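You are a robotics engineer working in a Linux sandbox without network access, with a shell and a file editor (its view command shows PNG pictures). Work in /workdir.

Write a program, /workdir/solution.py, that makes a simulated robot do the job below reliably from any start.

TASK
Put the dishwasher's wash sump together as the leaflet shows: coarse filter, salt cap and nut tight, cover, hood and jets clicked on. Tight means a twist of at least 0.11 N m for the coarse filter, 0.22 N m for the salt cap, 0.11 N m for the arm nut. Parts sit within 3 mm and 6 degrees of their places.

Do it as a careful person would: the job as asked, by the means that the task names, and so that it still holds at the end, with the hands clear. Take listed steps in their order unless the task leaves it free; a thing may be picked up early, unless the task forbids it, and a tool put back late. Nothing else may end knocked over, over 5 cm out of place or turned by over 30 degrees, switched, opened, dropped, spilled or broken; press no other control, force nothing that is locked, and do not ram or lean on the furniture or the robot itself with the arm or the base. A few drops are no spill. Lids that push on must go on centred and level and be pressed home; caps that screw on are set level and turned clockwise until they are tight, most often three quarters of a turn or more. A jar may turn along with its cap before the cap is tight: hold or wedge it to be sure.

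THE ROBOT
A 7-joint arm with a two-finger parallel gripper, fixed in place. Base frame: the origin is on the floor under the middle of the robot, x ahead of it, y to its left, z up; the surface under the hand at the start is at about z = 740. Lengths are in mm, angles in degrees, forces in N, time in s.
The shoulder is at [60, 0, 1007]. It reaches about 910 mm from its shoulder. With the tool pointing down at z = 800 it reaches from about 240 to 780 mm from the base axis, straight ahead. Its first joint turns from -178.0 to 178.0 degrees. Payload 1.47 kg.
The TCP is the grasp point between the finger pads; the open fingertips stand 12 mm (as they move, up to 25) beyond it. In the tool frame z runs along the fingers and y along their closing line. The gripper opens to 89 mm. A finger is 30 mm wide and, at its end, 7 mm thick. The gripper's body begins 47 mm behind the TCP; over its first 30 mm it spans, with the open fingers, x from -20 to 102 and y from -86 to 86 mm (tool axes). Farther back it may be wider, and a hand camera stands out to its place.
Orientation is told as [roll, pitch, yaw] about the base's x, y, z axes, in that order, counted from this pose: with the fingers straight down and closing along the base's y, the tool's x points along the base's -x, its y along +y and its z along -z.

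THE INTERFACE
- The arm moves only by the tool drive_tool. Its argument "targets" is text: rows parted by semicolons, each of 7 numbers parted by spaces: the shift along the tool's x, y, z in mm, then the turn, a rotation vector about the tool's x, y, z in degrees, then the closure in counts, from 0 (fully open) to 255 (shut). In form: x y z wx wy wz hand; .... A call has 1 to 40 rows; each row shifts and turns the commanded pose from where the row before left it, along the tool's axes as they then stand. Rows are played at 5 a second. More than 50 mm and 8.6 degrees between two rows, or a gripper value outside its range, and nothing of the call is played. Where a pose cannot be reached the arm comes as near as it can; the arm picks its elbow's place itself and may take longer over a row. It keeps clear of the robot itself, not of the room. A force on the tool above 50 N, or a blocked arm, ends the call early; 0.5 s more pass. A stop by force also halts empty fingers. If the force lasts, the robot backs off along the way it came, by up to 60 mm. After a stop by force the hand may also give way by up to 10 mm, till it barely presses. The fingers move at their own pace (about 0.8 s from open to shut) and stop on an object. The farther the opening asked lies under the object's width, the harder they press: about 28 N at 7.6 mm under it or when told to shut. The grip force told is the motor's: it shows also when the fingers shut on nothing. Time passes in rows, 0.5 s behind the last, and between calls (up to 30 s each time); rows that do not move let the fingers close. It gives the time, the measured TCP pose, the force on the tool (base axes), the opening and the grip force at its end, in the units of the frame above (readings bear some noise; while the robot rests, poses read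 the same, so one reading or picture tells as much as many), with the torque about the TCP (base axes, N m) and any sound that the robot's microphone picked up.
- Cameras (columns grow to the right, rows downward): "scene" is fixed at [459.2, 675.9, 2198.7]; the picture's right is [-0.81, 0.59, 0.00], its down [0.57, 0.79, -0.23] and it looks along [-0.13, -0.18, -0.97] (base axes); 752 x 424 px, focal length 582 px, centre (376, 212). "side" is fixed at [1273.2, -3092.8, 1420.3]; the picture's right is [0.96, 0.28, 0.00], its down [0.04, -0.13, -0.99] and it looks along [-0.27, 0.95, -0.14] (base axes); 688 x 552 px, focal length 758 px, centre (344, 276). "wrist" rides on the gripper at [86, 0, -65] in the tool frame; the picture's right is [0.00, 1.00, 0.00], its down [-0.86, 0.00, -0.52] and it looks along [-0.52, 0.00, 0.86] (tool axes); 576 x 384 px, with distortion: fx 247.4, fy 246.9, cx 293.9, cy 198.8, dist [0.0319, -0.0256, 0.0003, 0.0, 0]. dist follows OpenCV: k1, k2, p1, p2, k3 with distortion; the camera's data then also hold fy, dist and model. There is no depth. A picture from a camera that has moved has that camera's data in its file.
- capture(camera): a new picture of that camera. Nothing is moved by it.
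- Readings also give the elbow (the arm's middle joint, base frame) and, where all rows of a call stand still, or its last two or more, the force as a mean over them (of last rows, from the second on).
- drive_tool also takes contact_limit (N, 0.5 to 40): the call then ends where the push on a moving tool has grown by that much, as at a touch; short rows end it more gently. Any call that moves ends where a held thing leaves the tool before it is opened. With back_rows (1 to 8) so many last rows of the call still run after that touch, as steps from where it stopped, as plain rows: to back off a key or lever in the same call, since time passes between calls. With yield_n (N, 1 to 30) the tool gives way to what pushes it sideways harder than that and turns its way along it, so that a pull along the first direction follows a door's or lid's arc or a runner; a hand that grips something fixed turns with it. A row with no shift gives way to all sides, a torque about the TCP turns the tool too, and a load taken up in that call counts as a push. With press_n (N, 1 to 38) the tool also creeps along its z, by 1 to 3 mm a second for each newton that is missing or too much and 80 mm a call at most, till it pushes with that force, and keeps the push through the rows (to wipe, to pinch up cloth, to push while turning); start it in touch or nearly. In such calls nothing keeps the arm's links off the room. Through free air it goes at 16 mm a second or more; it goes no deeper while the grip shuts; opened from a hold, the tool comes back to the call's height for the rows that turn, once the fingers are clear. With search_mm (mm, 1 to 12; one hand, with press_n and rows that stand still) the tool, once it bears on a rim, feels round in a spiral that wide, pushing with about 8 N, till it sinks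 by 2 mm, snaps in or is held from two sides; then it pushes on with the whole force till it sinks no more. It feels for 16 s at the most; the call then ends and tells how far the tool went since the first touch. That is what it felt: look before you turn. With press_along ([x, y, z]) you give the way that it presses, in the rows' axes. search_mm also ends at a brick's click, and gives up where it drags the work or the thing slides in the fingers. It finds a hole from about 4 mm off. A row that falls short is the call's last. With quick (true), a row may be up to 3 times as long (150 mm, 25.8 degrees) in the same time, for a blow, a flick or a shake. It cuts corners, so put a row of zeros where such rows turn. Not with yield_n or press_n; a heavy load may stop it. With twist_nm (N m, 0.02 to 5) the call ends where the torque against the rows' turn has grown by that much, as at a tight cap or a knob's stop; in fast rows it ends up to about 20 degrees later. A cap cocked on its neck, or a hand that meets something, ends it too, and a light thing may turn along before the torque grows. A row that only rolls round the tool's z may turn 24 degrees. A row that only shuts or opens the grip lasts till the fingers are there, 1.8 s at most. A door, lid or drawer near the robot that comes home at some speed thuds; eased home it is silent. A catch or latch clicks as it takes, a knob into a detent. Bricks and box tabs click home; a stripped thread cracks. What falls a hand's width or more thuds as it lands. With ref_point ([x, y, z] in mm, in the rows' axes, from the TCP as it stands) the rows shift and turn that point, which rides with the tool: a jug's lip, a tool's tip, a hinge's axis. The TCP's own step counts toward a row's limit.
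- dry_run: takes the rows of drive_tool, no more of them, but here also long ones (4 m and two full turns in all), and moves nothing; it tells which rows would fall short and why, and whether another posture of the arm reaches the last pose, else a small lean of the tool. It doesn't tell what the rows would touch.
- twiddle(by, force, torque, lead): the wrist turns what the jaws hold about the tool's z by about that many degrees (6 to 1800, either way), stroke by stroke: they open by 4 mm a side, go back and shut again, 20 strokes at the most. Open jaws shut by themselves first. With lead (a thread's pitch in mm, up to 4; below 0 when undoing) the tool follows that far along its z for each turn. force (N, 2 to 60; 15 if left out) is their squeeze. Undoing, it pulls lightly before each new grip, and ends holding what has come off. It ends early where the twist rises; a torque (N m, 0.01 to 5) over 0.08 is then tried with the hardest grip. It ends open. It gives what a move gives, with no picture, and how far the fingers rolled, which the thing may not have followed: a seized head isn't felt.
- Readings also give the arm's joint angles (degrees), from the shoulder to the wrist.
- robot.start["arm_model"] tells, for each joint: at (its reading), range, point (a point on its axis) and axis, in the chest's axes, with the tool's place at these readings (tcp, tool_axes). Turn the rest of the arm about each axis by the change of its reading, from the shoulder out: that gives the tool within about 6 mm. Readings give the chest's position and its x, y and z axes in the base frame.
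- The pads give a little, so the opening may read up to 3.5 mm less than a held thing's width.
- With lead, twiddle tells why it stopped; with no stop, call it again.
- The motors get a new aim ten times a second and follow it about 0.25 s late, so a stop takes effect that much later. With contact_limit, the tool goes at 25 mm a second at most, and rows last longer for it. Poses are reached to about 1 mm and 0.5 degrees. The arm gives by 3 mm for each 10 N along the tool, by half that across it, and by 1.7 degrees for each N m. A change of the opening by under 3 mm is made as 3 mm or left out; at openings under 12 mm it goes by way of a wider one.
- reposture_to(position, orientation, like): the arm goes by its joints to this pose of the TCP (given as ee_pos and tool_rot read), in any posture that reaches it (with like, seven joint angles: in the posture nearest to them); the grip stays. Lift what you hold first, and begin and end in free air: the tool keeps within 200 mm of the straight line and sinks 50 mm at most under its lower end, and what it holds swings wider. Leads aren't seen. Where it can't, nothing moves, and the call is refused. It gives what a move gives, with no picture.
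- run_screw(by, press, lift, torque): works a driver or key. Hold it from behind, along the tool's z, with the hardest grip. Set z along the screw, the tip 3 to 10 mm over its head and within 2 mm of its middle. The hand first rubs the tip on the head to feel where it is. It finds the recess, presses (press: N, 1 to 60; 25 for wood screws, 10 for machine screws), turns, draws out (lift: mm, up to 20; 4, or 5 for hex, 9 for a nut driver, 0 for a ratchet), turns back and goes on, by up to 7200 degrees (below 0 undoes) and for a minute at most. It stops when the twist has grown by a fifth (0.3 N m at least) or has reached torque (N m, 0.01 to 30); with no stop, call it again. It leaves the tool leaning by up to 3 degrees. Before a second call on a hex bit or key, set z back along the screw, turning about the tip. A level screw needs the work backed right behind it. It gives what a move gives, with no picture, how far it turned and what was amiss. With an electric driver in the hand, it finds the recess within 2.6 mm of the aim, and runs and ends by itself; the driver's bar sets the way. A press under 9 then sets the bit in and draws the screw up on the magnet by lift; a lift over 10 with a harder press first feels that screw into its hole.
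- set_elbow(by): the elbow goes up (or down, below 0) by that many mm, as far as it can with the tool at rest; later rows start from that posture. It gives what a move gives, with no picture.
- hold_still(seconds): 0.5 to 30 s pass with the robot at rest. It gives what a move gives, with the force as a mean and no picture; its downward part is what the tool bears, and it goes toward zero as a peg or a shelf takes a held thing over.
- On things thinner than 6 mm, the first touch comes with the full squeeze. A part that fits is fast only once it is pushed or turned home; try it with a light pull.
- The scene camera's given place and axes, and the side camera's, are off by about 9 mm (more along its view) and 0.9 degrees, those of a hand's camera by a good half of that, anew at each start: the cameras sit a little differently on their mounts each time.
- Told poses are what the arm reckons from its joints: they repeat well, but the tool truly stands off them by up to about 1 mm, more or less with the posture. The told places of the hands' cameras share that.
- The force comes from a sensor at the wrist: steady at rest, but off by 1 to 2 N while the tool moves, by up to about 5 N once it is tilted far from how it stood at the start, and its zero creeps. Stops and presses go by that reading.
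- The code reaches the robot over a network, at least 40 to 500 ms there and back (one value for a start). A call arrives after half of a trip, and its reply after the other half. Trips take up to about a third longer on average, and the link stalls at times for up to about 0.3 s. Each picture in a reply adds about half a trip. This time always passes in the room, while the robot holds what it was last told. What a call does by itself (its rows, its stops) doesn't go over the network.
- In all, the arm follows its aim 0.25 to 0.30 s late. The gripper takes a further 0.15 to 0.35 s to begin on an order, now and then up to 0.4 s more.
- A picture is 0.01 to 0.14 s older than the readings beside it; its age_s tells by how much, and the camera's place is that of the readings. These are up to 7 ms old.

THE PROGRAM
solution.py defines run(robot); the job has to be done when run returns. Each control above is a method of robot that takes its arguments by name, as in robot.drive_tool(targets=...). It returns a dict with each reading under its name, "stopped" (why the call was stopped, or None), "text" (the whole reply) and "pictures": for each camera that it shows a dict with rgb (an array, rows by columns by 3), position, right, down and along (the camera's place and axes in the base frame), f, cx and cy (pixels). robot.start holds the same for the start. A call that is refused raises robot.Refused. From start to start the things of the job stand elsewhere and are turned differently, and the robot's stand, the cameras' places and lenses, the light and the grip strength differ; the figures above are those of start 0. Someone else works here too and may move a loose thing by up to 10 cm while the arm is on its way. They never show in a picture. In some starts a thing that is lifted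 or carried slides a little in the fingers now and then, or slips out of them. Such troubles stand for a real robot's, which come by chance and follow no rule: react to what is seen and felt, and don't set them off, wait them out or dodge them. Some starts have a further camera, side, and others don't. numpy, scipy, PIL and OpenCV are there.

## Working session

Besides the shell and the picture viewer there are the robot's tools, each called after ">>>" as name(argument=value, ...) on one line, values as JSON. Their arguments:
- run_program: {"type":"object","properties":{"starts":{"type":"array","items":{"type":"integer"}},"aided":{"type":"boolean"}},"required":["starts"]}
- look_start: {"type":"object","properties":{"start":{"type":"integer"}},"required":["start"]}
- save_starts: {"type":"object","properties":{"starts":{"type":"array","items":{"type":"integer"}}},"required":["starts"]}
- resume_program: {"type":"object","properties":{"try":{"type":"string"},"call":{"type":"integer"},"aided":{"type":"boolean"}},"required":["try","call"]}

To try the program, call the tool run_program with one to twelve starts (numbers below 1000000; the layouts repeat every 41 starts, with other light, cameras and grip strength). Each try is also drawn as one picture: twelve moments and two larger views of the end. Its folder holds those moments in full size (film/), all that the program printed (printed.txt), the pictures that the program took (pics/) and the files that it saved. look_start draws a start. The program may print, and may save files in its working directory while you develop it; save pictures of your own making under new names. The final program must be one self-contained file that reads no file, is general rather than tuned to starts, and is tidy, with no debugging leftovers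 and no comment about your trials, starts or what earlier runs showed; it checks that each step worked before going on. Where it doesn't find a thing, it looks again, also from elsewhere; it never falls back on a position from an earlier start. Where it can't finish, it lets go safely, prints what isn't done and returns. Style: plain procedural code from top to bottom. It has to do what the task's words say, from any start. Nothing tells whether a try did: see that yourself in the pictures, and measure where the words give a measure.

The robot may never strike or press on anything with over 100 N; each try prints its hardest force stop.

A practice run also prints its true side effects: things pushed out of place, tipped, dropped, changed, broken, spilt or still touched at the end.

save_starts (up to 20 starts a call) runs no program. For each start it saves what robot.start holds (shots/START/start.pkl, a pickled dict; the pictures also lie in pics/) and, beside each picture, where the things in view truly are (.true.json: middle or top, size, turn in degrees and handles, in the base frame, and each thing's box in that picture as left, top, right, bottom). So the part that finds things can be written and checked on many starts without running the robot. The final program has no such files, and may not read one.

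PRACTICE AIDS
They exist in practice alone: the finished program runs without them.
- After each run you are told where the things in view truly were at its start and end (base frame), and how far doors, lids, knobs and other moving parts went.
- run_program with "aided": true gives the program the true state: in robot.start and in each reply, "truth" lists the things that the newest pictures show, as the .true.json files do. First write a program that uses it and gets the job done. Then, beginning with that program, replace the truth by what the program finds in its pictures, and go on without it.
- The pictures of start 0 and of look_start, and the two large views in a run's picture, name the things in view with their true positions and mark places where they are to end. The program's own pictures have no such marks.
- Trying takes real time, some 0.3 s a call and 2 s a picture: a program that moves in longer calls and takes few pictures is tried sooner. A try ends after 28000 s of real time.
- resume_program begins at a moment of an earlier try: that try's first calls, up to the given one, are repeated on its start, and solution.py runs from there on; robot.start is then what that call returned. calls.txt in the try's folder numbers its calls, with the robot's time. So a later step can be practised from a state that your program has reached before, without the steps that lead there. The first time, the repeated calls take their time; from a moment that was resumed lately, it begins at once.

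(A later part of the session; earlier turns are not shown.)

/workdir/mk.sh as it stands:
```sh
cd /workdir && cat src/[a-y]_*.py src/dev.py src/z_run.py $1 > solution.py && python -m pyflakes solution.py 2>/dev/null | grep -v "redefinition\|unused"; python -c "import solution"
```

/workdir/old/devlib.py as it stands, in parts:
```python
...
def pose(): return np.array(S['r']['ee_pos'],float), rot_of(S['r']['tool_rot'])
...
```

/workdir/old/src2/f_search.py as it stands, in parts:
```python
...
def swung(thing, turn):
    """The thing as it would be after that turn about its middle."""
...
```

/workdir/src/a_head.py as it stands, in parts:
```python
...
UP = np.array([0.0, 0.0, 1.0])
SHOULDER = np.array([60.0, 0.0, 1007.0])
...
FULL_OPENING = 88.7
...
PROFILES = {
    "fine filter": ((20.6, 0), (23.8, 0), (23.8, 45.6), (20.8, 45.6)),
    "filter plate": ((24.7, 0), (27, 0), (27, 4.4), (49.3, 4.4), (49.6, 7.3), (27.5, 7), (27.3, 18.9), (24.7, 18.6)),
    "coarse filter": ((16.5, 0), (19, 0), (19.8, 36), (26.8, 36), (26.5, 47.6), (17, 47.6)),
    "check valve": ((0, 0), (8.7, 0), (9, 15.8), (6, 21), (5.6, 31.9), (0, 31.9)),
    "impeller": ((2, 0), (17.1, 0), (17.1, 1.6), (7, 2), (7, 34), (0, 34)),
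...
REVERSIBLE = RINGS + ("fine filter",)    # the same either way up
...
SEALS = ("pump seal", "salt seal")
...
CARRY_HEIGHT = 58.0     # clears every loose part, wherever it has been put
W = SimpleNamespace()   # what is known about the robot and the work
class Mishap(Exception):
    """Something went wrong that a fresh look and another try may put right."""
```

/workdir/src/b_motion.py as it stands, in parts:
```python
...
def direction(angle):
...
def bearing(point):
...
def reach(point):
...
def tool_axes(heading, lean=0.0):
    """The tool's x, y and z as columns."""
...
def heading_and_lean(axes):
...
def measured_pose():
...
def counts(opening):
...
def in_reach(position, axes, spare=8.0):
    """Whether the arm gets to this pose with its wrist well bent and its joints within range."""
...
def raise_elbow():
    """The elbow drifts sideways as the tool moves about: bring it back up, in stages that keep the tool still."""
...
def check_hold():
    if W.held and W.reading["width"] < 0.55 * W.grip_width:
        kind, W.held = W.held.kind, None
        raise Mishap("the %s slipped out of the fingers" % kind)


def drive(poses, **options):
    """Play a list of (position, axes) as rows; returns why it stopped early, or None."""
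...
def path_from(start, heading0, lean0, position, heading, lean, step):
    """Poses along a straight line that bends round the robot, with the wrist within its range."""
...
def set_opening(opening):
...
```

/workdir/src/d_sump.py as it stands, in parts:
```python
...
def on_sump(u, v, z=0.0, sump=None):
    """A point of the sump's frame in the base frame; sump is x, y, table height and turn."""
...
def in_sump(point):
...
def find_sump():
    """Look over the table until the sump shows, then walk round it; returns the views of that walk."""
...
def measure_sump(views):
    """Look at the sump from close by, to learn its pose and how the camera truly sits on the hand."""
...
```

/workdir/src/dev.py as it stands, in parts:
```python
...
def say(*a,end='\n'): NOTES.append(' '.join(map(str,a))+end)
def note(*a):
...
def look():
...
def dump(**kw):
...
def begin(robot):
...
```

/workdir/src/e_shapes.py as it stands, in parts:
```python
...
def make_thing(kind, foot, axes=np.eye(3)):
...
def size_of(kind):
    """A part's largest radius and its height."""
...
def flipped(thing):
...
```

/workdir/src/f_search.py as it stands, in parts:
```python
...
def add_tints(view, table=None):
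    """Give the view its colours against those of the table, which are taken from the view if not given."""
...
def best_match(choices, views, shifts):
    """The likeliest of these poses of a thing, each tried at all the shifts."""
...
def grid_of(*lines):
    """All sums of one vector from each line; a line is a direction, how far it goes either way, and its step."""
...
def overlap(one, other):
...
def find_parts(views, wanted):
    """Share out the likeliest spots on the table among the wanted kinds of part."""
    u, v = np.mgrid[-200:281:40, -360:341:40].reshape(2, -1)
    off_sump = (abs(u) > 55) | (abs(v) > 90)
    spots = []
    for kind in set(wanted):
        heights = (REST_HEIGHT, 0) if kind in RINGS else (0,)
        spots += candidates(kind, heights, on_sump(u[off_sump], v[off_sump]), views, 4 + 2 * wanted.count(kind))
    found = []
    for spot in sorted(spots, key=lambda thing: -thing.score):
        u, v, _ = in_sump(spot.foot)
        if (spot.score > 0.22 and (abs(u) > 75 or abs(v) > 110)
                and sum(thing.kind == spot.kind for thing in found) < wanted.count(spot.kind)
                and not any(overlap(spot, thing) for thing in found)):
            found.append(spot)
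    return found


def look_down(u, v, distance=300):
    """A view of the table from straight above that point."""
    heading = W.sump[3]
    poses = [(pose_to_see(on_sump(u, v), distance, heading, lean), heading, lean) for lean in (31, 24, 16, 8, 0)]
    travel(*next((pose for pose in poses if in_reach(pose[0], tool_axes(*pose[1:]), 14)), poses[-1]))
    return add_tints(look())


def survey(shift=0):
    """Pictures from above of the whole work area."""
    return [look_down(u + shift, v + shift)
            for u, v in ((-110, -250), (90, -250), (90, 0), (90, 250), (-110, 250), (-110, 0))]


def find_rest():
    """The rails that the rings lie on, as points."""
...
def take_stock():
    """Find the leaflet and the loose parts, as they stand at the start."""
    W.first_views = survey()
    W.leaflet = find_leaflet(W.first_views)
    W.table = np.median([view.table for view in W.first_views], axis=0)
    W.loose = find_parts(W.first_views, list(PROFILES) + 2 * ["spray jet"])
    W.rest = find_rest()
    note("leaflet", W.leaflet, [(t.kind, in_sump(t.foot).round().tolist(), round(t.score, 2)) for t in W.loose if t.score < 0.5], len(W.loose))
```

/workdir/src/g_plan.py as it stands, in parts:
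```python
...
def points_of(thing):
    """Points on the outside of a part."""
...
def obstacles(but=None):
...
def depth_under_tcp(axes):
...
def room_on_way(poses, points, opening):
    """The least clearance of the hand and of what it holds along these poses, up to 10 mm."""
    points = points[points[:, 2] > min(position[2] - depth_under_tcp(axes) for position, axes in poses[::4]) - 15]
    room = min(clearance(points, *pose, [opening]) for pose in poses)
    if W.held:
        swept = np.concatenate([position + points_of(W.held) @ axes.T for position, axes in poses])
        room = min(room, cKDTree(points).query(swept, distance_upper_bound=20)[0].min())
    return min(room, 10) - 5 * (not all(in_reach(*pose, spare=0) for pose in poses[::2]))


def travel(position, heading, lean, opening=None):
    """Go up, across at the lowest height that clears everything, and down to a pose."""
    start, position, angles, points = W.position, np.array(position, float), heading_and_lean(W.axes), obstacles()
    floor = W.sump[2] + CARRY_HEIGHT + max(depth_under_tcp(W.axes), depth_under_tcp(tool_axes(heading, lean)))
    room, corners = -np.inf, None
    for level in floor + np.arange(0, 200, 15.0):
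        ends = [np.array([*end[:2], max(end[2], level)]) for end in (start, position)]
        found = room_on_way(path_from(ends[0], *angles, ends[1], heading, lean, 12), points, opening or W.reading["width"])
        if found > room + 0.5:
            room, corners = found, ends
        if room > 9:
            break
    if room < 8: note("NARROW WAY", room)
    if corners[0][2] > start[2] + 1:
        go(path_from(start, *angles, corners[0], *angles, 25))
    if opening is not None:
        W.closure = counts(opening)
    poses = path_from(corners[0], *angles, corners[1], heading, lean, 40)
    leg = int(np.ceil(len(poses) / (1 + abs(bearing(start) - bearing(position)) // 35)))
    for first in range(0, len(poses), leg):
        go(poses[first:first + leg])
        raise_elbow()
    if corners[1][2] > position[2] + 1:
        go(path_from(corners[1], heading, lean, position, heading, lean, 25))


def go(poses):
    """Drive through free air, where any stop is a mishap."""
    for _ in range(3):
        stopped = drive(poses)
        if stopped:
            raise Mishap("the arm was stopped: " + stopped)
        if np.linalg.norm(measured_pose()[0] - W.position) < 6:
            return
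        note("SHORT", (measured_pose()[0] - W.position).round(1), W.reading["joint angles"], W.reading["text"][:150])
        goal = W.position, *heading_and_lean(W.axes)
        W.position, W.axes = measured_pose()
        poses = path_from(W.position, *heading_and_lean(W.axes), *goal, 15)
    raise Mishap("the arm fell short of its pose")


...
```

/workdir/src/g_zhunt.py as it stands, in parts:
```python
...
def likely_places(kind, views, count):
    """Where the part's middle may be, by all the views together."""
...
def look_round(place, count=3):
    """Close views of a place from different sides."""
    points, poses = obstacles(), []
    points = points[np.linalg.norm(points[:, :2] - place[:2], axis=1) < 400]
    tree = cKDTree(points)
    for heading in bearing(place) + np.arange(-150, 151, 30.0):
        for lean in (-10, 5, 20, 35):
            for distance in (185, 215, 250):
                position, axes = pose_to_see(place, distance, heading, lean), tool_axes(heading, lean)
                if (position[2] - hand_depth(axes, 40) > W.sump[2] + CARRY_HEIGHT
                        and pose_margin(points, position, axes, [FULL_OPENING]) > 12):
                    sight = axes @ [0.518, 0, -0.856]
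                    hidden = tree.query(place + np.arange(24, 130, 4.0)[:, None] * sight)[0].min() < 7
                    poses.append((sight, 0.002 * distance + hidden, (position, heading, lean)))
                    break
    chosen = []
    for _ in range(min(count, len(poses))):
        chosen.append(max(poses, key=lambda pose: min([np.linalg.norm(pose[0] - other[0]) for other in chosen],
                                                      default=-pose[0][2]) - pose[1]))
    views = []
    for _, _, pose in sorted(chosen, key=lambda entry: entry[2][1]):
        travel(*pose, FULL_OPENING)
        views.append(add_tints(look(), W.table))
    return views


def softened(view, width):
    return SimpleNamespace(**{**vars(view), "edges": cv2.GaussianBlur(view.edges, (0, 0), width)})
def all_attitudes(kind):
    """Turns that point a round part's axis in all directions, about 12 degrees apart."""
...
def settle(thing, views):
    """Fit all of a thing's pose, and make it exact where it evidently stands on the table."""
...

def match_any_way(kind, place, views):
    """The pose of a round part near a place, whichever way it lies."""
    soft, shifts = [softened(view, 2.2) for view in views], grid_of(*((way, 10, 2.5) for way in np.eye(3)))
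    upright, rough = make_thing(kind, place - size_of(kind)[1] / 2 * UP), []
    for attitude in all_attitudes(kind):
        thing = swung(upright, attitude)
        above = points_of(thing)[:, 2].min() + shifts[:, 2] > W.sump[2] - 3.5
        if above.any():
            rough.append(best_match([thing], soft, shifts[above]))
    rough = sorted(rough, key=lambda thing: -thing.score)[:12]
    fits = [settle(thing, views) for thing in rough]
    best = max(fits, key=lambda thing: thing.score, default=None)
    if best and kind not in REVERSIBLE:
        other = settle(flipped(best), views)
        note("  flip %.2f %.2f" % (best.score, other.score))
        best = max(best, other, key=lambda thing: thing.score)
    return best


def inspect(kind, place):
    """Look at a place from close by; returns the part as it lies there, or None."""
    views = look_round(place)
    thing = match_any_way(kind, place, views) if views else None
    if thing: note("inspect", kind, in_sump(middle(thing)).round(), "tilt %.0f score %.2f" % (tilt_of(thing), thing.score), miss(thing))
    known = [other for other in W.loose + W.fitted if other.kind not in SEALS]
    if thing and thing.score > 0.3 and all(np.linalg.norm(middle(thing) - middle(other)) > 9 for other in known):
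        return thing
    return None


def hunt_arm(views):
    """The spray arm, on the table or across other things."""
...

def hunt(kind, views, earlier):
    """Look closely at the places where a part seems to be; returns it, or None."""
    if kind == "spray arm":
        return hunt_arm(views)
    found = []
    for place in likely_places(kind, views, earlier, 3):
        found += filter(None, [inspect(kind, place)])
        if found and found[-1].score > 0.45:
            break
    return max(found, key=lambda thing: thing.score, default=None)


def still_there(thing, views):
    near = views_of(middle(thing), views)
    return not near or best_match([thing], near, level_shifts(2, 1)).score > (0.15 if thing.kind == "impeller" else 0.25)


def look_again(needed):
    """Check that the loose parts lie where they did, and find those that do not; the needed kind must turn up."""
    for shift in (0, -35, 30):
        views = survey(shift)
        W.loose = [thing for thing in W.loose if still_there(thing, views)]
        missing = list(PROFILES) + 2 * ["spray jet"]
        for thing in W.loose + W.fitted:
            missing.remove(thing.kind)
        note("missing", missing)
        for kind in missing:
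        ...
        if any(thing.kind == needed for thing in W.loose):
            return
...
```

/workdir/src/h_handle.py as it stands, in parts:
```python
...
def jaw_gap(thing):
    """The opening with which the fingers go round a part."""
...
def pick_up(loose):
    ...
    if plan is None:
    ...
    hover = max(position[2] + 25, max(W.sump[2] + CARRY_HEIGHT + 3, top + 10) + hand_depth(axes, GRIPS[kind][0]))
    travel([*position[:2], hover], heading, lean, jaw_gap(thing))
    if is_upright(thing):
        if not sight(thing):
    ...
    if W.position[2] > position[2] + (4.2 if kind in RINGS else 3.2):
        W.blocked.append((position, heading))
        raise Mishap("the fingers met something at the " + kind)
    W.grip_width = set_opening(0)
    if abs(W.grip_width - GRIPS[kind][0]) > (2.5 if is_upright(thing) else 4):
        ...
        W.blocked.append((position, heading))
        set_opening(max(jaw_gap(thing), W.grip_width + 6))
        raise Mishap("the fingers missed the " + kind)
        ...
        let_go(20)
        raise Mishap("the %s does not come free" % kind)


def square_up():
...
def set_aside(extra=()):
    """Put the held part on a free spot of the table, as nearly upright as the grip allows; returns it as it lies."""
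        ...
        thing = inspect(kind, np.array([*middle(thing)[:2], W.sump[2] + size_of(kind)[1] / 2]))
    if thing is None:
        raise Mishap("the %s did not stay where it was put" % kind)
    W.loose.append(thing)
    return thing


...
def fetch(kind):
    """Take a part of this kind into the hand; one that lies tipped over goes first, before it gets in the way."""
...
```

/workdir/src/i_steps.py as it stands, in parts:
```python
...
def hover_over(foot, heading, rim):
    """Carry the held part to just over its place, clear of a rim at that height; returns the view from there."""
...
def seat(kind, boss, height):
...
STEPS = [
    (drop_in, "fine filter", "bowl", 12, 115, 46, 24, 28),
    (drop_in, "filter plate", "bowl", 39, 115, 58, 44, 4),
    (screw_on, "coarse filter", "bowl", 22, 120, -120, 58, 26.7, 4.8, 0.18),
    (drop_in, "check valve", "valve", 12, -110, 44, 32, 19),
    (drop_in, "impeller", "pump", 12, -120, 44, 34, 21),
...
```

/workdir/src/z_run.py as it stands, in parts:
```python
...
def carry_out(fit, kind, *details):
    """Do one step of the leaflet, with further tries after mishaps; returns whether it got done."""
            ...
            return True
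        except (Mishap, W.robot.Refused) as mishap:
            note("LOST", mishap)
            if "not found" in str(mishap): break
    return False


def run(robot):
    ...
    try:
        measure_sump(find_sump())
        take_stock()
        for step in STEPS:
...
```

```bash
cd /workdir; python - <<'EOF'
def edit(p,*pairs):
    s=open(p).read()
    for a,b in pairs:
        if isinstance(a,tuple):
            i=s.index(a[0]); j=s.index(a[1],i) if a[1] else len(s); s=s[:i]+b+s[j:]
        else:
            assert a in s,(p,a); s=s.replace(a,b)
    open(p,'w').write(s)
open('ed.py','w').write('''def edit(p,*pairs):
    p='/workdir/src/'+p; s=open(p).read()
    for a,b in pairs:
        if isinstance(a,tuple):
            i=s.index(a[0]); j=s.index(a[1],i) if a[1] else len(s); s=s[:i]+b+s[j:]
        else:
            assert a in s,(p,a); s=s.replace(a,b)
    open(p,'w').write(s)
''')
from ed import edit
edit('g_plan.py',
("    return min(room, 10) - 5 * (not all","    return min(room, 10) - 8 * (not all"),
(('def travel','def go'),'''def stops_between(start, end, level, detour):
    """The corners of a way at that height or over it; a detour turns the hand in the middle of the arm's reach."""
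    start, end = ((np.array([*position[:2], max(position[2], level)]), heading, lean) for position, heading, lean in (start, end))
    if not detour:
        return [start, end]
    angle = bearing((start[0] + end[0]) / 2)
    place = SHOULDER + 400 * direction(angle) + (max(start[0][2], end[0][2]) - SHOULDER[2]) * UP
    return [start, *((place, heading + angle - bearing(position), lean) for position, heading, lean in (start, end)), end]


def plan_way(position, heading, lean, opening):
    """The corners of the lowest way to a pose that clears everything, or None."""
    start, points = (W.position, *heading_and_lean(W.axes)), obstacles()
    floor = W.sump[2] + CARRY_HEIGHT + max(depth_under_tcp(W.axes), depth_under_tcp(tool_axes(heading, lean)))
    room, best = min(1, room_on_way([(W.position, W.axes)], points, opening) - 1), None
    for detour in (False, True):
        for level in floor + np.arange(0, 200, 15.0):
            stops = stops_between(start, (position, heading, lean), level, detour)
            found = room_on_way([pose for here, there in zip(stops, stops[1:]) for pose in path_from(*here, *there, 12)],
                                points, opening)
            if found > room + 0.5:
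                room, best = found, stops
            if room > 9:
                break
        if room > 6:
            break
    if room < 8 or detour: note("NARROW WAY", room, detour, best is None)
    return best


def travel(position, heading, lean, opening=None):
    """Go up, across and down to a pose."""
    end = (np.array(position, float), heading, lean)
    stops = plan_way(*end, opening or W.reading["width"])
    if stops is None:
        raise NoWay("there is no clear way for the hand")
    if stops[0][0][2] > W.position[2] + 1:
        go(path_from(W.position, *stops[0][1:], *stops[0], 25))
    if opening is not None:
        W.closure = counts(opening)
    for here, there in zip(stops, stops[1:]):
        poses = path_from(*here, *there, 40)
        leg = int(np.ceil(len(poses) / (1 + abs(bearing(here[0]) - bearing(there[0])) // 35)))
        for first in range(0, len(poses), leg):
            go(poses[first:first + leg])
            raise_elbow()
    if W.position[2] > end[0][2] + 1:
        go(path_from(*stops[-1], *end, 25))


'''),
(', W.reading["text"][:150])',')'))
edit('a_head.py',('''may put right."""
''','''may put right."""


class NoWay(Mishap):
    """A move was not begun, for want of room."""
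'''))
edit('b_motion.py',('''        kind, W.held = W.held.kind, None
''','''        kind, W.held = W.held.kind, None
        W.tumbled.add(kind)
'''))
edit('f_search.py',
('''    travel(*next((pose for pose in poses if in_reach(pose[0], tool_axes(*pose[1:]), 14)), poses[-1]))''',
'''    travel(*next((pose for pose in poses if in_reach(pose[0], tool_axes(*pose[1:]), 14)), poses[-1]), FULL_OPENING)'''),
('((-110, -250), (90, -250), (90, 0), (90, 250), (-110, 250), (-110, 0))','((-110, -250), (90, -250), (90, 0), (90, 250), (-110, 250), (-110, 0), (-10, -40))'),
('not any(overlap(spot, thing) for thing in found)','not any(overlap(spot, thing) for thing in found + W.loose)'),
('''    W.rest = find_rest()
''','''    W.first_stock = [make_thing(thing.kind, thing.foot, thing.axes) for thing in W.loose]
    W.rest = find_rest()
'''))
edit('g_zhunt.py',
('''        travel(*pose, FULL_OPENING)
        views.append(add_tints(look(), W.table))
''','''        try:
            travel(*pose, FULL_OPENING)
        except NoWay:
            continue
        views.append(add_tints(look(), W.table))
'''),
(('def match_any_way','def inspect'),'''def match_any_way(kind, place, views):
    """The pose of a round part near a place, whichever way it lies."""
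    step = 1.8 + 0.09 * size_of(kind)[0]
    soft, shifts = [softened(view, 0.8 * step) for view in views], grid_of(*((way, 4 * step, step) for way in np.eye(3)))
    upright, rough = make_thing(kind, place - size_of(kind)[1] / 2 * UP), []
    for attitude in all_attitudes(kind):
        thing = swung(upright, attitude)
        above = points_of(thing)[:, 2].min() + shifts[:, 2] > W.sump[2] - 1 - step
        if above.any():
            rough.append(best_match([thing], soft, shifts[above]))
    rough = sorted(rough, key=lambda thing: -thing.score)[:14]
    soft = [softened(view, 1.2) for view in views]
    fits = [settle(best_match([thing], soft, shifts / 4), views) for thing in rough]
    best = max(fits, key=lambda thing: thing.score, default=None)
    if best and kind not in REVERSIBLE:
        other = settle(best_match([flipped(best)], soft, shifts / 3), views)
        note("  flip %.2f %.2f" % (best.score, other.score))
        best = max(best, other, key=lambda thing: thing.score)
    return best


'''),
(('def hunt(kind','def still_there'),'''def hunt(kind, views, first):
    """Look closely at three places where a part seems to be, from that one of the likeliest on; returns it, or None."""
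    if kind == "spray arm":
        return hunt_arm(views)
    found = []
    for place in likely_places(kind, views, first + 3)[first:]:
        found += filter(None, [inspect(kind, place)])
        if found and found[-1].score > 0.45:
            break
    return max(found, key=lambda thing: thing.score, default=None)


'''),
(('def look_again',None),'''def missing_kinds():
    missing = list(PROFILES) + 2 * ["spray jet"]
    for thing in W.loose + W.fitted:
        missing.remove(thing.kind)
    return missing


def look_again(needed):
    """Check that the loose parts lie where they did, and find those that do not; the needed kind must turn up."""
    views = survey()
    W.loose = [thing for thing in W.loose if still_there(thing, views)]
    note("missing", missing_kinds(), W.tumbled)
    moved = [kind for kind in missing_kinds() if kind not in W.tumbled]
    W.loose += find_parts(views, moved)
    W.tumbled.update(moved)
    for first, shift in ((0, -35), (3, 30)):
        for kind in missing_kinds():
            if not first or kind == needed:
                W.loose += filter(None, [hunt(kind, views, first)])
        if not any(thing.kind == needed for thing in W.loose):
            W.loose += find_parts(survey(shift), [needed])
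        if any(thing.kind == needed for thing in W.loose):
            return
    raise NotFound("the %s was not found" % needed)
'''))
edit('a_head.py',('''class NoWay''','''class NotFound(Mishap):
    """A part did not turn up in any look."""


class NoWay'''))
edit('h_handle.py',
('''    travel([*position[:2], hover], heading, lean, jaw_gap(thing))
''','''    W.blocked.append((position, heading))
    travel([*position[:2], hover], heading, lean, jaw_gap(thing))
'''),
('''        W.blocked.append((position, heading))
        raise Mishap("the fingers met''','''        raise Mishap("the fingers met'''),
('''        W.blocked.append((position, heading))
        set_opening(max''','''        set_opening(max'''),
('''        raise Mishap("the %s does not come free" % kind)
''','''        raise Mishap("the %s does not come free" % kind)
    W.blocked.pop()
'''),
('''    if thing is None:
''','''    if thing is None:
        W.tumbled.add(kind)
'''))
edit('z_run.py',
('''        except (Mishap, W.robot.Refused) as mishap:
            note("LOST", mishap)
            if "not found" in str(mishap): break
''','''        except NotFound as mishap:
            note("LOST", mishap)
            break
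        except (Mishap, W.robot.Refused) as mishap:
            note("LOST", mishap)
'''),
("    try:\n        measure_sump","    W.tumbled = set()\n    try:\n        measure_sump"))
EOF
cat > e30.py <<'EOF'

GROUPS = [("fine filter", "spray jet", "salt seal"), ("filter plate", "check valve", "arm nut"), ("coarse filter", "impeller", "bearing ring"),
          ("valve hood", "pump seal", "salt cap"), ("pump cover", "spray jet", "spray arm"), ("check valve", "arm nut", "impeller")]
true_go = go
def go(poses):
    if W.held and getattr(W, 'drop', None) is not None and len(poses) > 3 and np.linalg.norm((poses[-1][0] - W.position)[:2]) > 30:
        k = max(1, int(W.drop * len(poses))); W.drop = None
        rows = []
        for i, (position, axes) in enumerate(poses):
            shift = W.axes.T @ (position - W.position); turn = Rotation.from_matrix(W.axes.T @ axes).as_rotvec(degrees=True)
            rows.append(" ".join("%.3f" % x for x in [*shift, *turn]) + " %d" % (counts(W.grip_width + 5) if i >= k - 1 else 255))
            W.position, W.axes = position, axes
        W.reading = W.robot.drive_tool(targets="; ".join(rows))
        W.position, W.axes = measured_pose()
        note("DROPPED", W.held.kind, in_sump(W.position).round())
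        drive(3 * [(W.position, W.axes)], ) if False else None
        held, W.held = W.held, None
        set_opening(held and W.grip_width + 12); W.held = held
        set_opening(0)
    return true_go(poses)
def truth_of(kind):
    look(); return [(in_sump(t['centre']).round().tolist(), t['tilt']) for t in W.truth or [] if t['name'].replace('pump imp', 'imp') == kind]
def trial(kind, *details):
    fetch(kind)
    boss = details[0] if isinstance(details[0], str) else "tower"
    heading = W.sump[3] + (details[2] if len(details) > 2 else 90) if kind not in SEALS else heading_and_lean(W.axes)[0]
    hover_over(seat(kind, boss, 0).foot, heading, {"tower": 118, "bowl": 58}.get(boss, 46))
    W.was_upright = True
    thing = set_aside(); W.loose = [t for t in W.loose if t is not thing]
    note("RECOVERED", kind, truth_of(kind)); print("OK", kind)
    return thing
def run(robot):
    begin(robot)
    W.held, W.heard, W.loose, W.fitted, W.blocked, W.rest, W.leaflet = None, "", [], [], [], np.zeros((0, 3)), (140, 20, 0)
    W.tumbled = set()
    rng = np.random.default_rng(int(abs(sum(robot.start["joint angles"])) * 10) + SALT)
    try:
        measure_sump(find_sump())
        take_stock()
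        for kind in rng.permutation(KINDS)[:COUNT]:
            step = next(s for s in STEPS if s[1] == kind); W.tag = str(kind); W.drop = rng.uniform(0.15, 0.9)
            if not carry_out(trial, *step[1:]):
                note("FAILED", kind)
                if W.held: break
                W.fitted.append(make_thing(kind, on_sump(-400, 0, -300)))
    except Mishap as failure:
        note("FAILED", failure)
    except Exception:
        import traceback
        say(traceback.format_exc()); print("CRASH", traceback.format_exc()[-200:])
    finally:
        dump()
SALT, COUNT, KINDS = 0, 3, list(PROFILES)
EOF
sh mk.sh e30.py
```

```text
(no output)
```

>>> run_program(starts=[0,1,2,3,4,5,6,7,8,10], aided=true)

```text
start 0: the program ran to its end; ended at 1056 s after 510 calls; force stops 0; side effects: none; picture: runs/029_start0/film.png
truly, at the start (base frame, mm): fine filter middle [147.0, 696.0, 763.0], turned -27.0 degrees; filter plate middle [34.0, 564.0, 749.0], turned 130.0 degrees; pump impeller middle [377.0, 557.0, 757.0], turned 38.0 degrees; pump seal middle [518.0, 267.0, 751.0], turned -51.0 degrees; check valve middle [414.0, 356.0, 756.0], turned -11.0 degrees; salt seal middle [452.0, 213.0, 751.0], turned -51.0 degrees; bearing ring middle [394.0, 166.0, 751.0], turned -51.0 degrees; spray arm middle [228.0, 336.0, 752.0], turned -44.0 degrees; coarse filter middle [239.0, 670.0, 764.0], turned -100.0 degrees; pump cover middle [163.0, 588.0, 753.0], turned -156.0 degrees; valve hood middle [366.0, 311.0, 754.0], turned -21.0 degrees; salt cap middle [507.0, 415.0, 750.0], turned -49.0 degrees; arm nut middle [478.0, 338.0, 749.0], turned -85.0 degrees; spray jet middle [232.0, 419.0, 748.0], turned -170.0 degrees; spray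 jet middle [231.0, 265.0, 748.0], turned -151.0 degrees; spray jet middle [489.0, 161.0, 748.0], turned -172.0 degrees
truly, at the end (base frame, mm): fine filter middle [594.0, 345.0, 763.0], turned 101.0 degrees; filter plate middle [34.0, 564.0, 749.0], turned 130.0 degrees; pump impeller middle [377.0, 557.0, 757.0], turned 38.0 degrees; pump seal middle [518.0, 267.0, 751.0], turned -51.0 degrees; salt seal middle [452.0, 213.0, 751.0], turned -51.0 degrees; bearing ring middle [445.0, 516.0, 742.0], turned -67.0 degrees; spray arm middle [228.0, 336.0, 752.0], turned -44.0 degrees; coarse filter middle [241.0, 671.0, 764.0], turned -102.0 degrees; pump cover middle [138.0, 586.0, 753.0], turned -144.0 degrees; valve hood middle [366.0, 311.0, 754.0], turned -21.0 degrees; salt cap middle [507.0, 415.0, 750.0], turned -49.0 degrees; arm nut middle [478.0, 338.0, 749.0], turned -85.0 degrees; spray jet middle [232.0, 419.0, 748.0], turned -170.0 degrees; spray jet middle [231.0, 265.0, 748.0], turned -151.0 degrees; spray jet middle [489.0, 161.0, 748.0], turned -172.0 degrees; sump leaflet middle [494.0, 684.0, 873.0], turned -46.0 degrees
[145] LOST the check valve slipped out of the fingers
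[278] LOST the fingers missed the check valve
[402] LOST the fingers missed the check valve
[531] LOST the fingers missed the check valve
[659] LOST the fingers missed the check valve
[786] LOST the fingers missed the check valve
[786] FAILED check valve
[814] LOST the fine filter slipped out of the fingers
OK fine filter
[978] LOST the bearing ring slipped out of the fingers
OK bearing ring

start 1: the program ran to its end; ended at 680 s after 372 calls; force stops 0; side effects: none; picture: runs/029_start1/film.png
truly, at the start (base frame, mm): fine filter middle [293.0, 705.0, 763.0], turned 156.0 degrees; filter plate middle [155.0, 549.0, 749.0], turned 87.0 degrees; pump impeller middle [334.0, 641.0, 757.0], turned -24.0 degrees; pump seal middle [577.0, 339.0, 751.0], turned -44.0 degrees; check valve middle [526.0, 119.0, 756.0], turned 81.0 degrees; salt seal middle [518.0, 278.0, 751.0], turned -44.0 degrees; bearing ring middle [466.0, 224.0, 751.0], turned -44.0 degrees; spray arm middle [334.0, 343.0, 752.0], turned -41.0 degrees; coarse filter middle [430.0, 597.0, 764.0], turned 24.0 degrees; pump cover middle [238.0, 652.0, 753.0], turned 52.0 degrees; valve hood middle [702.0, 355.0, 754.0], turned 69.0 degrees; salt cap middle [524.0, 513.0, 750.0], turned 124.0 degrees; arm nut middle [683.0, 252.0, 749.0], turned -104.0 degrees; spray jet middle [627.0, 260.0, 748.0], turned 141.0 degrees; spray jet middle [443.0, 168.0, 748.0], turned -161.0 degrees; ring rest middle [522.0, 281.0, 744.0], turned -44.0 degrees
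truly, at the end (base frame, mm): fine filter middle [293.0, 705.0, 763.0], turned 156.0 degrees; filter plate middle [168.0, 543.0, 749.0], turned 167.0 degrees; pump impeller middle [334.0, 641.0, 757.0], turned -24.0 degrees; pump seal middle [578.0, 341.0, 751.0], turned -44.0 degrees; check valve middle [526.0, 119.0, 756.0], turned 81.0 degrees; salt seal middle [591.0, 222.0, 742.0], turned 141.0 degrees; bearing ring middle [466.0, 224.0, 751.0], turned -44.0 degrees; spray arm middle [334.0, 343.0, 752.0], turned -41.0 degrees; coarse filter middle [430.0, 597.0, 764.0], turned 24.0 degrees; pump cover middle [238.0, 652.0, 753.0], turned 52.0 degrees; valve hood middle [702.0, 355.0, 754.0], turned 69.0 degrees; salt cap middle [524.0, 513.0, 750.0], turned 124.0 degrees; arm nut middle [683.0, 252.0, 749.0], turned -104.0 degrees; spray jet middle [443.0, 168.0, 748.0], turned -161.0 degrees; ring rest middle [521.0, 281.0, 744.0], turned -44.0 degrees; prong tip middle [612.0, 92.0, 749.0], turned -45.0 degrees
[150] LOST the filter plate slipped out of the fingers
OK filter plate
[251] LOST the spray jet slipped out of the fingers
OK spray jet
[520] LOST the salt seal slipped out of the fingers
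[591] LOST the arm fell short of its pose
OK salt seal

start 2: the program ran to its end; ended at 743 s after 386 calls; force stops 0; side effects: none; picture: runs/029_start2/film.png
truly, at the start (base frame, mm): fine filter middle [158.0, 590.0, 763.0], turned 118.0 degrees; filter plate middle [32.0, 567.0, 749.0], turned 31.0 degrees; pump seal middle [548.0, 368.0, 751.0], turned -41.0 degrees; check valve middle [391.0, 141.0, 756.0], turned 152.0 degrees; salt seal middle [492.0, 304.0, 751.0], turned -41.0 degrees; bearing ring middle [442.0, 248.0, 751.0], turned -41.0 degrees; spray arm middle [224.0, 369.0, 752.0], turned -44.0 degrees; coarse filter middle [226.0, 762.0, 764.0], turned -98.0 degrees; pump cover middle [278.0, 674.0, 753.0], turned -176.0 degrees; valve hood middle [392.0, 323.0, 754.0], turned -61.0 degrees; salt cap middle [645.0, 380.0, 750.0], turned 117.0 degrees; arm nut middle [436.0, 168.0, 749.0], turned -8.0 degrees; spray jet middle [353.0, 221.0, 748.0], turned -35.0 degrees; spray jet middle [194.0, 330.0, 748.0], turned 112.0 degrees; spray jet middle [470.0, 214.0, 748.0], turned 46.0 degrees; sump leaflet middle [515.0, 660.0, 873.0], turned -48.0 degrees
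truly, at the end (base frame, mm): 
[150] LOST the salt seal slipped out of the fingers
OK salt seal
[276] LOST the coarse filter slipped out of the fingers
OK coarse filter
[446] LOST the bearing ring slipped out of the fingers
[504] LOST the fingers met something at the bearing ring
[568] LOST the fingers met something at the bearing ring
[626] LOST the fingers met something at the bearing ring
[685] LOST the fingers met something at the bearing ring
[743] LOST the fingers met something at the bearing ring
[743] FAILED bearing ring

start 3: the program ran to its end; ended at 707 s after 375 calls; force stops 0; side effects: none; picture: runs/029_start3/film.png
truly, at the start (base frame, mm): fine filter middle [505.0, 311.0, 763.0], turned -55.0 degrees; filter plate middle [326.0, 304.0, 749.0], turned -65.0 degrees; pump impeller middle [432.0, 370.0, 757.0], turned -79.0 degrees; pump seal middle [590.0, -213.0, 751.0], turned -95.0 degrees; check valve middle [270.0, -271.0, 756.0], turned -31.0 degrees; salt seal middle [506.0, -206.0, 751.0], turned -95.0 degrees; bearing ring middle [431.0, -200.0, 751.0], turned -95.0 degrees; spray arm middle [286.0, 47.0, 752.0], turned -88.0 degrees; coarse filter middle [565.0, 226.0, 764.0], turned -146.0 degrees; pump cover middle [624.0, 340.0, 753.0], turned 133.0 degrees; valve hood middle [370.0, -147.0, 754.0], turned -148.0 degrees; salt cap middle [573.0, -87.0, 750.0], turned -105.0 degrees; arm nut middle [449.0, -271.0, 749.0], turned 22.0 degrees; spray jet middle [338.0, 9.0, 748.0], turned 106.0 degrees; spray jet middle [265.0, -150.0, 748.0], turned -167.0 degrees; spray jet middle [403.0, -89.0, 748.0], turned -168.0 degrees
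truly, at the end (base frame, mm): fine filter middle [439.0, 255.0, 763.0], turned 177.0 degrees; filter plate middle [332.0, 255.0, 749.0], turned -67.0 degrees; pump impeller middle [594.0, 31.0, 757.0], turned -6.0 degrees; spray arm middle [286.0, 47.0, 752.0], turned -88.0 degrees; coarse filter middle [579.0, 239.0, 764.0], turned -8.0 degrees; valve hood middle [370.0, -147.0, 754.0], turned -148.0 degrees; salt cap middle [573.0, -87.0, 750.0], turned -105.0 degrees; sump leaflet middle [760.0, 65.0, 873.0], turned -97.0 degrees; ring rest middle [511.0, -206.0, 744.0], turned -95.0 degrees; plate hoop middle [578.0, -370.0, 798.0], turned 0.0 degrees; plate hoop middle [544.0, -370.0, 798.0], turned 0.0 degrees; plate hoop middle [510.0, -370.0, 798.0], turned 0.0 degrees; plate hoop middle [476.0, -370.0, 798.0], turned 0.0 degrees; hoop packing middle [493.0, -370.0, 754.0], turned -90.0 degrees; plate hoop middle [442.0, -370.0, 798.0], turned 0.0 degrees; plate hoop middle [408.0, -370.0, 798.0], turned 0.0 degrees
[162] LOST the fine filter slipped out of the fingers
OK fine filter
[320] LOST the coarse filter slipped out of the fingers
[433] LOST the coarse filter did not stay where it was put
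OK coarse filter
[617] LOST the impeller slipped out of the fingers
OK impeller

start 4: the program ran to its end; ended at 1488 s after 716 calls; force stops 0; side effects: none; picture: runs/029_start4/film.png
truly, at the start (base frame, mm): fine filter middle [302.0, 571.0, 763.0], turned 173.0 degrees; filter plate middle [22.0, 519.0, 749.0], turned -121.0 degrees; pump impeller middle [161.0, 493.0, 757.0], turned 169.0 degrees; pump seal middle [570.0, 305.0, 751.0], turned -33.0 degrees; check valve middle [453.0, 62.0, 756.0], turned 71.0 degrees; bearing ring middle [482.0, 171.0, 751.0], turned -33.0 degrees; spray arm middle [170.0, 316.0, 752.0], turned -50.0 degrees; coarse filter middle [355.0, 493.0, 764.0], turned -76.0 degrees; pump cover middle [139.0, 601.0, 753.0], turned -67.0 degrees; valve hood middle [378.0, 218.0, 754.0], turned -113.0 degrees; salt cap middle [316.0, 158.0, 750.0], turned -28.0 degrees; arm nut middle [646.0, 263.0, 749.0], turned -130.0 degrees; spray jet middle [420.0, 292.0, 748.0], turned -7.0 degrees; spray jet middle [406.0, 145.0, 748.0], turned -98.0 degrees; sump leaflet middle [479.0, 618.0, 873.0], turned -47.0 degrees
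truly, at the end (base frame, mm): fine filter middle [302.0, 571.0, 763.0], turned 173.0 degrees; filter plate middle [22.0, 519.0, 749.0], turned -121.0 degrees; pump impeller middle [161.0, 493.0, 757.0], turned 169.0 degrees; spray arm middle [188.0, 296.0, 752.0], turned -39.0 degrees; coarse filter middle [355.0, 493.0, 764.0], turned -76.0 degrees; pump cover middle [139.0, 601.0, 753.0], turned -67.0 degrees; valve hood middle [380.0, 213.0, 754.0], turned -107.0 degrees; salt cap middle [316.0, 158.0, 750.0], turned -28.0 degrees; spray jet middle [406.0, 145.0, 748.0], turned -98.0 degrees; ring rest middle [526.0, 239.0, 744.0], turned -33.0 degrees; sump leaflet middle [479.0, 618.0, 873.0], turned -47.0 degrees
[224] LOST the salt seal slipped out of the fingers
OK salt seal
[413] LOST the pump seal slipped out of the fingers
[590] LOST the pump seal did not stay where it was put
[785] LOST the pump seal did not stay where it was put
[963] LOST the pump seal did not stay where it was put
[1140] LOST the pump seal did not stay where it was put
[1320] LOST the pump seal did not stay where it was put
[1320] FAILED pump seal
[1328] LOST the spray arm is not where it was
[1387] LOST the spray arm slipped out of the fingers
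OK spray arm

start 5: the program ran to its end; ended at 568 s after 303 calls; force stops 0; side effects: none; picture: runs/029_start5/film.png
truly, at the start (base frame, mm): fine filter middle [246.0, 666.0, 763.0], turned 109.0 degrees; filter plate middle [96.0, 497.0, 749.0], turned 40.0 degrees; pump seal middle [588.0, 270.0, 751.0], turned -57.0 degrees; check valve middle [555.0, 406.0, 756.0], turned -4.0 degrees; salt seal middle [516.0, 224.0, 751.0], turned -57.0 degrees; bearing ring middle [453.0, 183.0, 751.0], turned -57.0 degrees; spray arm middle [289.0, 296.0, 752.0], turned -45.0 degrees; coarse filter middle [444.0, 490.0, 764.0], turned -36.0 degrees; pump cover middle [357.0, 590.0, 753.0], turned 66.0 degrees; valve hood middle [752.0, 308.0, 754.0], turned -72.0 degrees; salt cap middle [582.0, 138.0, 750.0], turned -49.0 degrees; arm nut middle [631.0, 322.0, 749.0], turned -92.0 degrees; spray jet middle [433.0, 248.0, 748.0], turned -155.0 degrees; spray jet middle [674.0, 259.0, 748.0], turned -143.0 degrees; ring rest middle [520.0, 227.0, 744.0], turned -57.0 degrees; plate hoop middle [656.0, 62.0, 798.0], turned 45.0 degrees
truly, at the end (base frame, mm): fine filter middle [246.0, 666.0, 763.0], turned 109.0 degrees; filter plate middle [96.0, 497.0, 749.0], turned 40.0 degrees; pump impeller middle [263.0, 534.0, 757.0], turned -131.0 degrees; pump seal middle [591.0, 269.0, 751.0], turned -57.0 degrees; check valve middle [555.0, 406.0, 756.0], turned -4.0 degrees; spray arm middle [289.0, 296.0, 752.0], turned -45.0 degrees; coarse filter middle [176.0, 594.0, 764.0], turned -85.0 degrees; pump cover middle [357.0, 590.0, 753.0], turned 66.0 degrees; valve hood middle [752.0, 308.0, 754.0], turned -72.0 degrees; salt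 cap middle [486.0, 95.0, 750.0], turned 133.0 degrees; arm nut middle [631.0, 322.0, 749.0], turned -92.0 degrees; spray jet middle [136.0, 403.0, 748.0], turned 60.0 degrees; spray jet middle [674.0, 259.0, 748.0], turned -143.0 degrees; sump leaflet middle [608.0, 615.0, 873.0], turned -41.0 degrees
[147] LOST the salt cap slipped out of the fingers
OK salt cap
[244] LOST the salt seal slipped out of the fingers
OK salt seal
[365] LOST the coarse filter slipped out of the fingers
OK coarse filter

start 6: the program ran to its end; ended at 441 s after 220 calls; force stops 0; side effects: none; picture: runs/029_start6/film.png
truly, at the start (base frame, mm): fine filter middle [251.0, 764.0, 763.0], turned -24.0 degrees; filter plate middle [147.0, 511.0, 749.0], turned -42.0 degrees; pump impeller middle [60.0, 562.0, 757.0], turned -52.0 degrees; pump seal middle [639.0, 368.0, 751.0], turned -43.0 degrees; check valve middle [526.0, 453.0, 756.0], turned 122.0 degrees; salt seal middle [581.0, 306.0, 751.0], turned -43.0 degrees; bearing ring middle [530.0, 251.0, 751.0], turned -43.0 degrees; spray arm middle [312.0, 374.0, 752.0], turned -43.0 degrees; coarse filter middle [329.0, 657.0, 764.0], turned 111.0 degrees; pump cover middle [208.0, 631.0, 753.0], turned 18.0 degrees; valve hood middle [560.0, 208.0, 754.0], turned 23.0 degrees; salt cap middle [451.0, 564.0, 750.0], turned -112.0 degrees; arm nut middle [400.0, 197.0, 749.0], turned 124.0 degrees; spray jet middle [472.0, 278.0, 748.0], turned 176.0 degrees; spray jet middle [685.0, 327.0, 748.0], turned 171.0 degrees; spray jet middle [679.0, 423.0, 748.0], turned 71.0 degrees
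truly, at the end (base frame, mm): fine filter middle [213.0, 723.0, 763.0], turned -23.0 degrees; filter plate middle [147.0, 511.0, 749.0], turned -42.0 degrees; pump impeller middle [236.0, 502.0, 753.0], turned -89.0 degrees; pump seal middle [639.0, 368.0, 751.0], turned -43.0 degrees; check valve middle [526.0, 453.0, 756.0], turned 122.0 degrees; salt seal middle [581.0, 306.0, 751.0], turned -43.0 degrees; bearing ring middle [530.0, 251.0, 751.0], turned -43.0 degrees; spray arm middle [312.0, 374.0, 752.0], turned -43.0 degrees; coarse filter middle [329.0, 657.0, 764.0], turned 111.0 degrees; pump cover middle [208.0, 631.0, 753.0], turned 18.0 degrees; valve hood middle [560.0, 208.0, 754.0], turned 23.0 degrees; salt cap middle [451.0, 564.0, 750.0], turned -112.0 degrees; arm nut middle [400.0, 197.0, 749.0], turned 124.0 degrees; spray jet middle [472.0, 278.0, 748.0], turned 176.0 degrees; spray jet middle [685.0, 327.0, 748.0], turned 171.0 degrees; spray jet middle [679.0, 423.0, 748.0], turned 71.0 degrees
[162] LOST the impeller slipped out of the fingers
[259] LOST there is no room to grip the impeller
[294] LOST there is no room to grip the impeller
[323] LOST there is no room to grip the impeller
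[353] LOST there is no room to grip the impeller
[383] LOST there is no room to grip the impeller
[383] FAILED impeller
[405] LOST the fine filter slipped out of the fingers
CRASH .tumbled)
                    ~~~~~~~~~~~~~^^
  File "solution.py", line 1204, in missing_kinds
    missing.remove(thing.kind)
    ~~~~~~~~~~~~~~^^^^^^^^^^^^
ValueError: list.remove(x): x not in list

start 7: the program ran to its end; ended at 549 s after 285 calls; force stops 0; side effects: none; picture: runs/029_start7/film.png
truly, at the start (base frame, mm): fine filter middle [290.0, 622.0, 763.0], turned 17.0 degrees; filter plate middle [97.0, 475.0, 749.0], turned 62.0 degrees; pump impeller middle [198.0, 638.0, 757.0], turned -97.0 degrees; pump seal middle [639.0, 292.0, 751.0], turned -45.0 degrees; check valve middle [694.0, 256.0, 756.0], turned 163.0 degrees; salt seal middle [578.0, 232.0, 751.0], turned -45.0 degrees; bearing ring middle [525.0, 179.0, 751.0], turned -45.0 degrees; spray arm middle [268.0, 301.0, 752.0], turned -43.0 degrees; coarse filter middle [358.0, 570.0, 764.0], turned 49.0 degrees; pump cover middle [236.0, 532.0, 753.0], turned -137.0 degrees; valve hood middle [709.0, 332.0, 754.0], turned 108.0 degrees; salt cap middle [544.0, 311.0, 750.0], turned 91.0 degrees; arm nut middle [562.0, 143.0, 749.0], turned 12.0 degrees; spray jet middle [463.0, 161.0, 748.0], turned 46.0 degrees; spray jet middle [457.0, 265.0, 748.0], turned 132.0 degrees; spray jet middle [424.0, 143.0, 748.0], turned -151.0 degrees
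truly, at the end (base frame, mm): fine filter middle [290.0, 622.0, 763.0], turned 17.0 degrees; filter plate middle [113.0, 509.0, 749.0], turned -145.0 degrees; pump impeller middle [198.0, 638.0, 757.0], turned -97.0 degrees; check valve middle [206.0, 455.0, 756.0], turned 42.0 degrees; spray arm middle [268.0, 301.0, 752.0], turned -43.0 degrees; coarse filter middle [358.0, 570.0, 764.0], turned 49.0 degrees; pump cover middle [235.0, 534.0, 753.0], turned -137.0 degrees; valve hood middle [709.0, 332.0, 754.0], turned 108.0 degrees
[157] LOST the bearing ring slipped out of the fingers
OK bearing ring
[256] LOST the check valve slipped out of the fingers
OK check valve
[408] LOST the filter plate slipped out of the fingers
OK filter plate

start 8: the program ran to its end; ended at 1509 s after 745 calls; force stops 0; side effects: none; picture: runs/029_start8/film.png
truly, at the start (base frame, mm): fine filter middle [421.0, 445.0, 763.0], turned -81.0 degrees; filter plate middle [72.0, 507.0, 749.0], turned -37.0 degrees; pump impeller middle [327.0, 589.0, 757.0], turned -126.0 degrees; pump seal middle [586.0, 292.0, 751.0], turned -55.0 degrees; salt seal middle [517.0, 243.0, 751.0], turned -55.0 degrees; bearing ring middle [455.0, 200.0, 751.0], turned -55.0 degrees; spray arm middle [215.0, 314.0, 752.0], turned -42.0 degrees; coarse filter middle [218.0, 613.0, 764.0], turned 10.0 degrees; pump cover middle [112.0, 605.0, 753.0], turned -138.0 degrees; valve hood middle [390.0, 126.0, 754.0], turned 168.0 degrees; salt cap middle [679.0, 344.0, 750.0], turned 15.0 degrees; arm nut middle [385.0, 205.0, 749.0], turned 90.0 degrees; spray jet middle [320.0, 133.0, 748.0], turned -173.0 degrees; spray jet middle [574.0, 217.0, 748.0], turned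 131.0 degrees; spray jet middle [457.0, 269.0, 748.0], turned 37.0 degrees; ring rest middle [521.0, 246.0, 744.0], turned -55.0 degrees
truly, at the end (base frame, mm): fine filter middle [417.0, 448.0, 763.0], turned -81.0 degrees; filter plate middle [72.0, 507.0, 749.0], turned -37.0 degrees; pump impeller middle [276.0, 462.0, 769.0], turned 0.0 degrees; pump seal middle [586.0, 292.0, 751.0], turned -55.0 degrees; salt seal middle [517.0, 243.0, 751.0], turned -55.0 degrees; spray arm middle [211.0, 274.0, 752.0], turned -43.0 degrees; coarse filter middle [218.0, 613.0, 764.0], turned 10.0 degrees; pump cover middle [518.0, 413.0, 753.0], turned 174.0 degrees; valve hood middle [390.0, 126.0, 754.0], turned 168.0 degrees; salt cap middle [679.0, 344.0, 750.0], turned 15.0 degrees; arm nut middle [385.0, 205.0, 749.0], turned 90.0 degrees; spray jet middle [320.0, 133.0, 748.0], turned -173.0 degrees; spray jet middle [574.0, 217.0, 748.0], turned 131.0 degrees; spray jet middle [457.0, 269.0, 748.0], turned 37.0 degrees; sump leaflet middle [535.0, 619.0, 873.0], turned -38.0 degrees; ring rest middle [521.0, 246.0, 744.0], turned -55.0 degrees
[160] LOST the spray arm slipped out of the fingers
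OK spray arm
[277] LOST the pump cover slipped out of the fingers
[481] LOST the pump cover did not stay where it was put
[649] LOST the pump cover did not stay where it was put
OK pump cover
[930] LOST the impeller slipped out of the fingers
[1087] LOST there is no room to grip the impeller
[1193] LOST there is no room to grip the impeller
[1300] LOST there is no room to grip the impeller
[1404] LOST there is no room to grip the impeller
[1508] LOST there is no room to grip the impeller
[1508] FAILED impeller

start 10: the program ran to its end; ended at 521 s after 261 calls; force stops 0; side effects: none; picture: runs/029_start10/film.png
truly, at the start (base frame, mm): fine filter middle [311.0, 670.0, 763.0], turned 37.0 degrees; filter plate middle [128.0, 529.0, 749.0], turned -46.0 degrees; pump impeller middle [68.0, 592.0, 757.0], turned 63.0 degrees; pump seal middle [575.0, 359.0, 751.0], turned -31.0 degrees; check valve middle [547.0, 445.0, 756.0], turned 147.0 degrees; salt seal middle [530.0, 286.0, 751.0], turned -31.0 degrees; bearing ring middle [491.0, 222.0, 751.0], turned -31.0 degrees; spray arm middle [297.0, 383.0, 752.0], turned -50.0 degrees; coarse filter middle [227.0, 630.0, 764.0], turned -167.0 degrees; pump cover middle [169.0, 694.0, 753.0], turned -57.0 degrees; valve hood middle [777.0, 423.0, 754.0], turned 66.0 degrees; salt cap middle [610.0, 256.0, 750.0], turned -134.0 degrees; arm nut middle [555.0, 183.0, 749.0], turned -88.0 degrees; spray jet middle [471.0, 142.0, 748.0], turned 38.0 degrees; spray jet middle [428.0, 201.0, 748.0], turned -103.0 degrees; spray jet middle [384.0, 224.0, 748.0], turned -78.0 degrees
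truly, at the end (base frame, mm): fine filter middle [312.0, 671.0, 763.0], turned 37.0 degrees; filter plate middle [128.0, 529.0, 749.0], turned -46.0 degrees; pump impeller middle [68.0, 592.0, 757.0], turned 63.0 degrees; pump seal middle [575.0, 359.0, 751.0], turned -31.0 degrees; check valve middle [547.0, 445.0, 756.0], turned 147.0 degrees; salt seal middle [530.0, 286.0, 751.0], turned -31.0 degrees; bearing ring middle [491.0, 222.0, 751.0], turned -31.0 degrees; spray arm middle [297.0, 383.0, 752.0], turned -50.0 degrees; coarse filter middle [237.0, 600.0, 764.0], turned 15.0 degrees; pump cover middle [169.0, 694.0, 753.0], turned -57.0 degrees; valve hood middle [777.0, 423.0, 754.0], turned 66.0 degrees; salt cap middle [610.0, 256.0, 750.0], turned -134.0 degrees; arm nut middle [452.0, 303.0, 749.0], turned -31.0 degrees; spray jet middle [559.0, 196.0, 748.0], turned 131.0 degrees; spray jet middle [426.0, 259.0, 748.0], turned -114.0 degrees; spray jet middle [384.0, 224.0, 748.0], turned -78.0 degrees
[158] LOST the arm nut slipped out of the fingers
OK arm nut
[264] LOST the spray jet slipped out of the fingers
OK spray jet
[372] LOST the coarse filter slipped out of the fingers
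OK coarse filter
```

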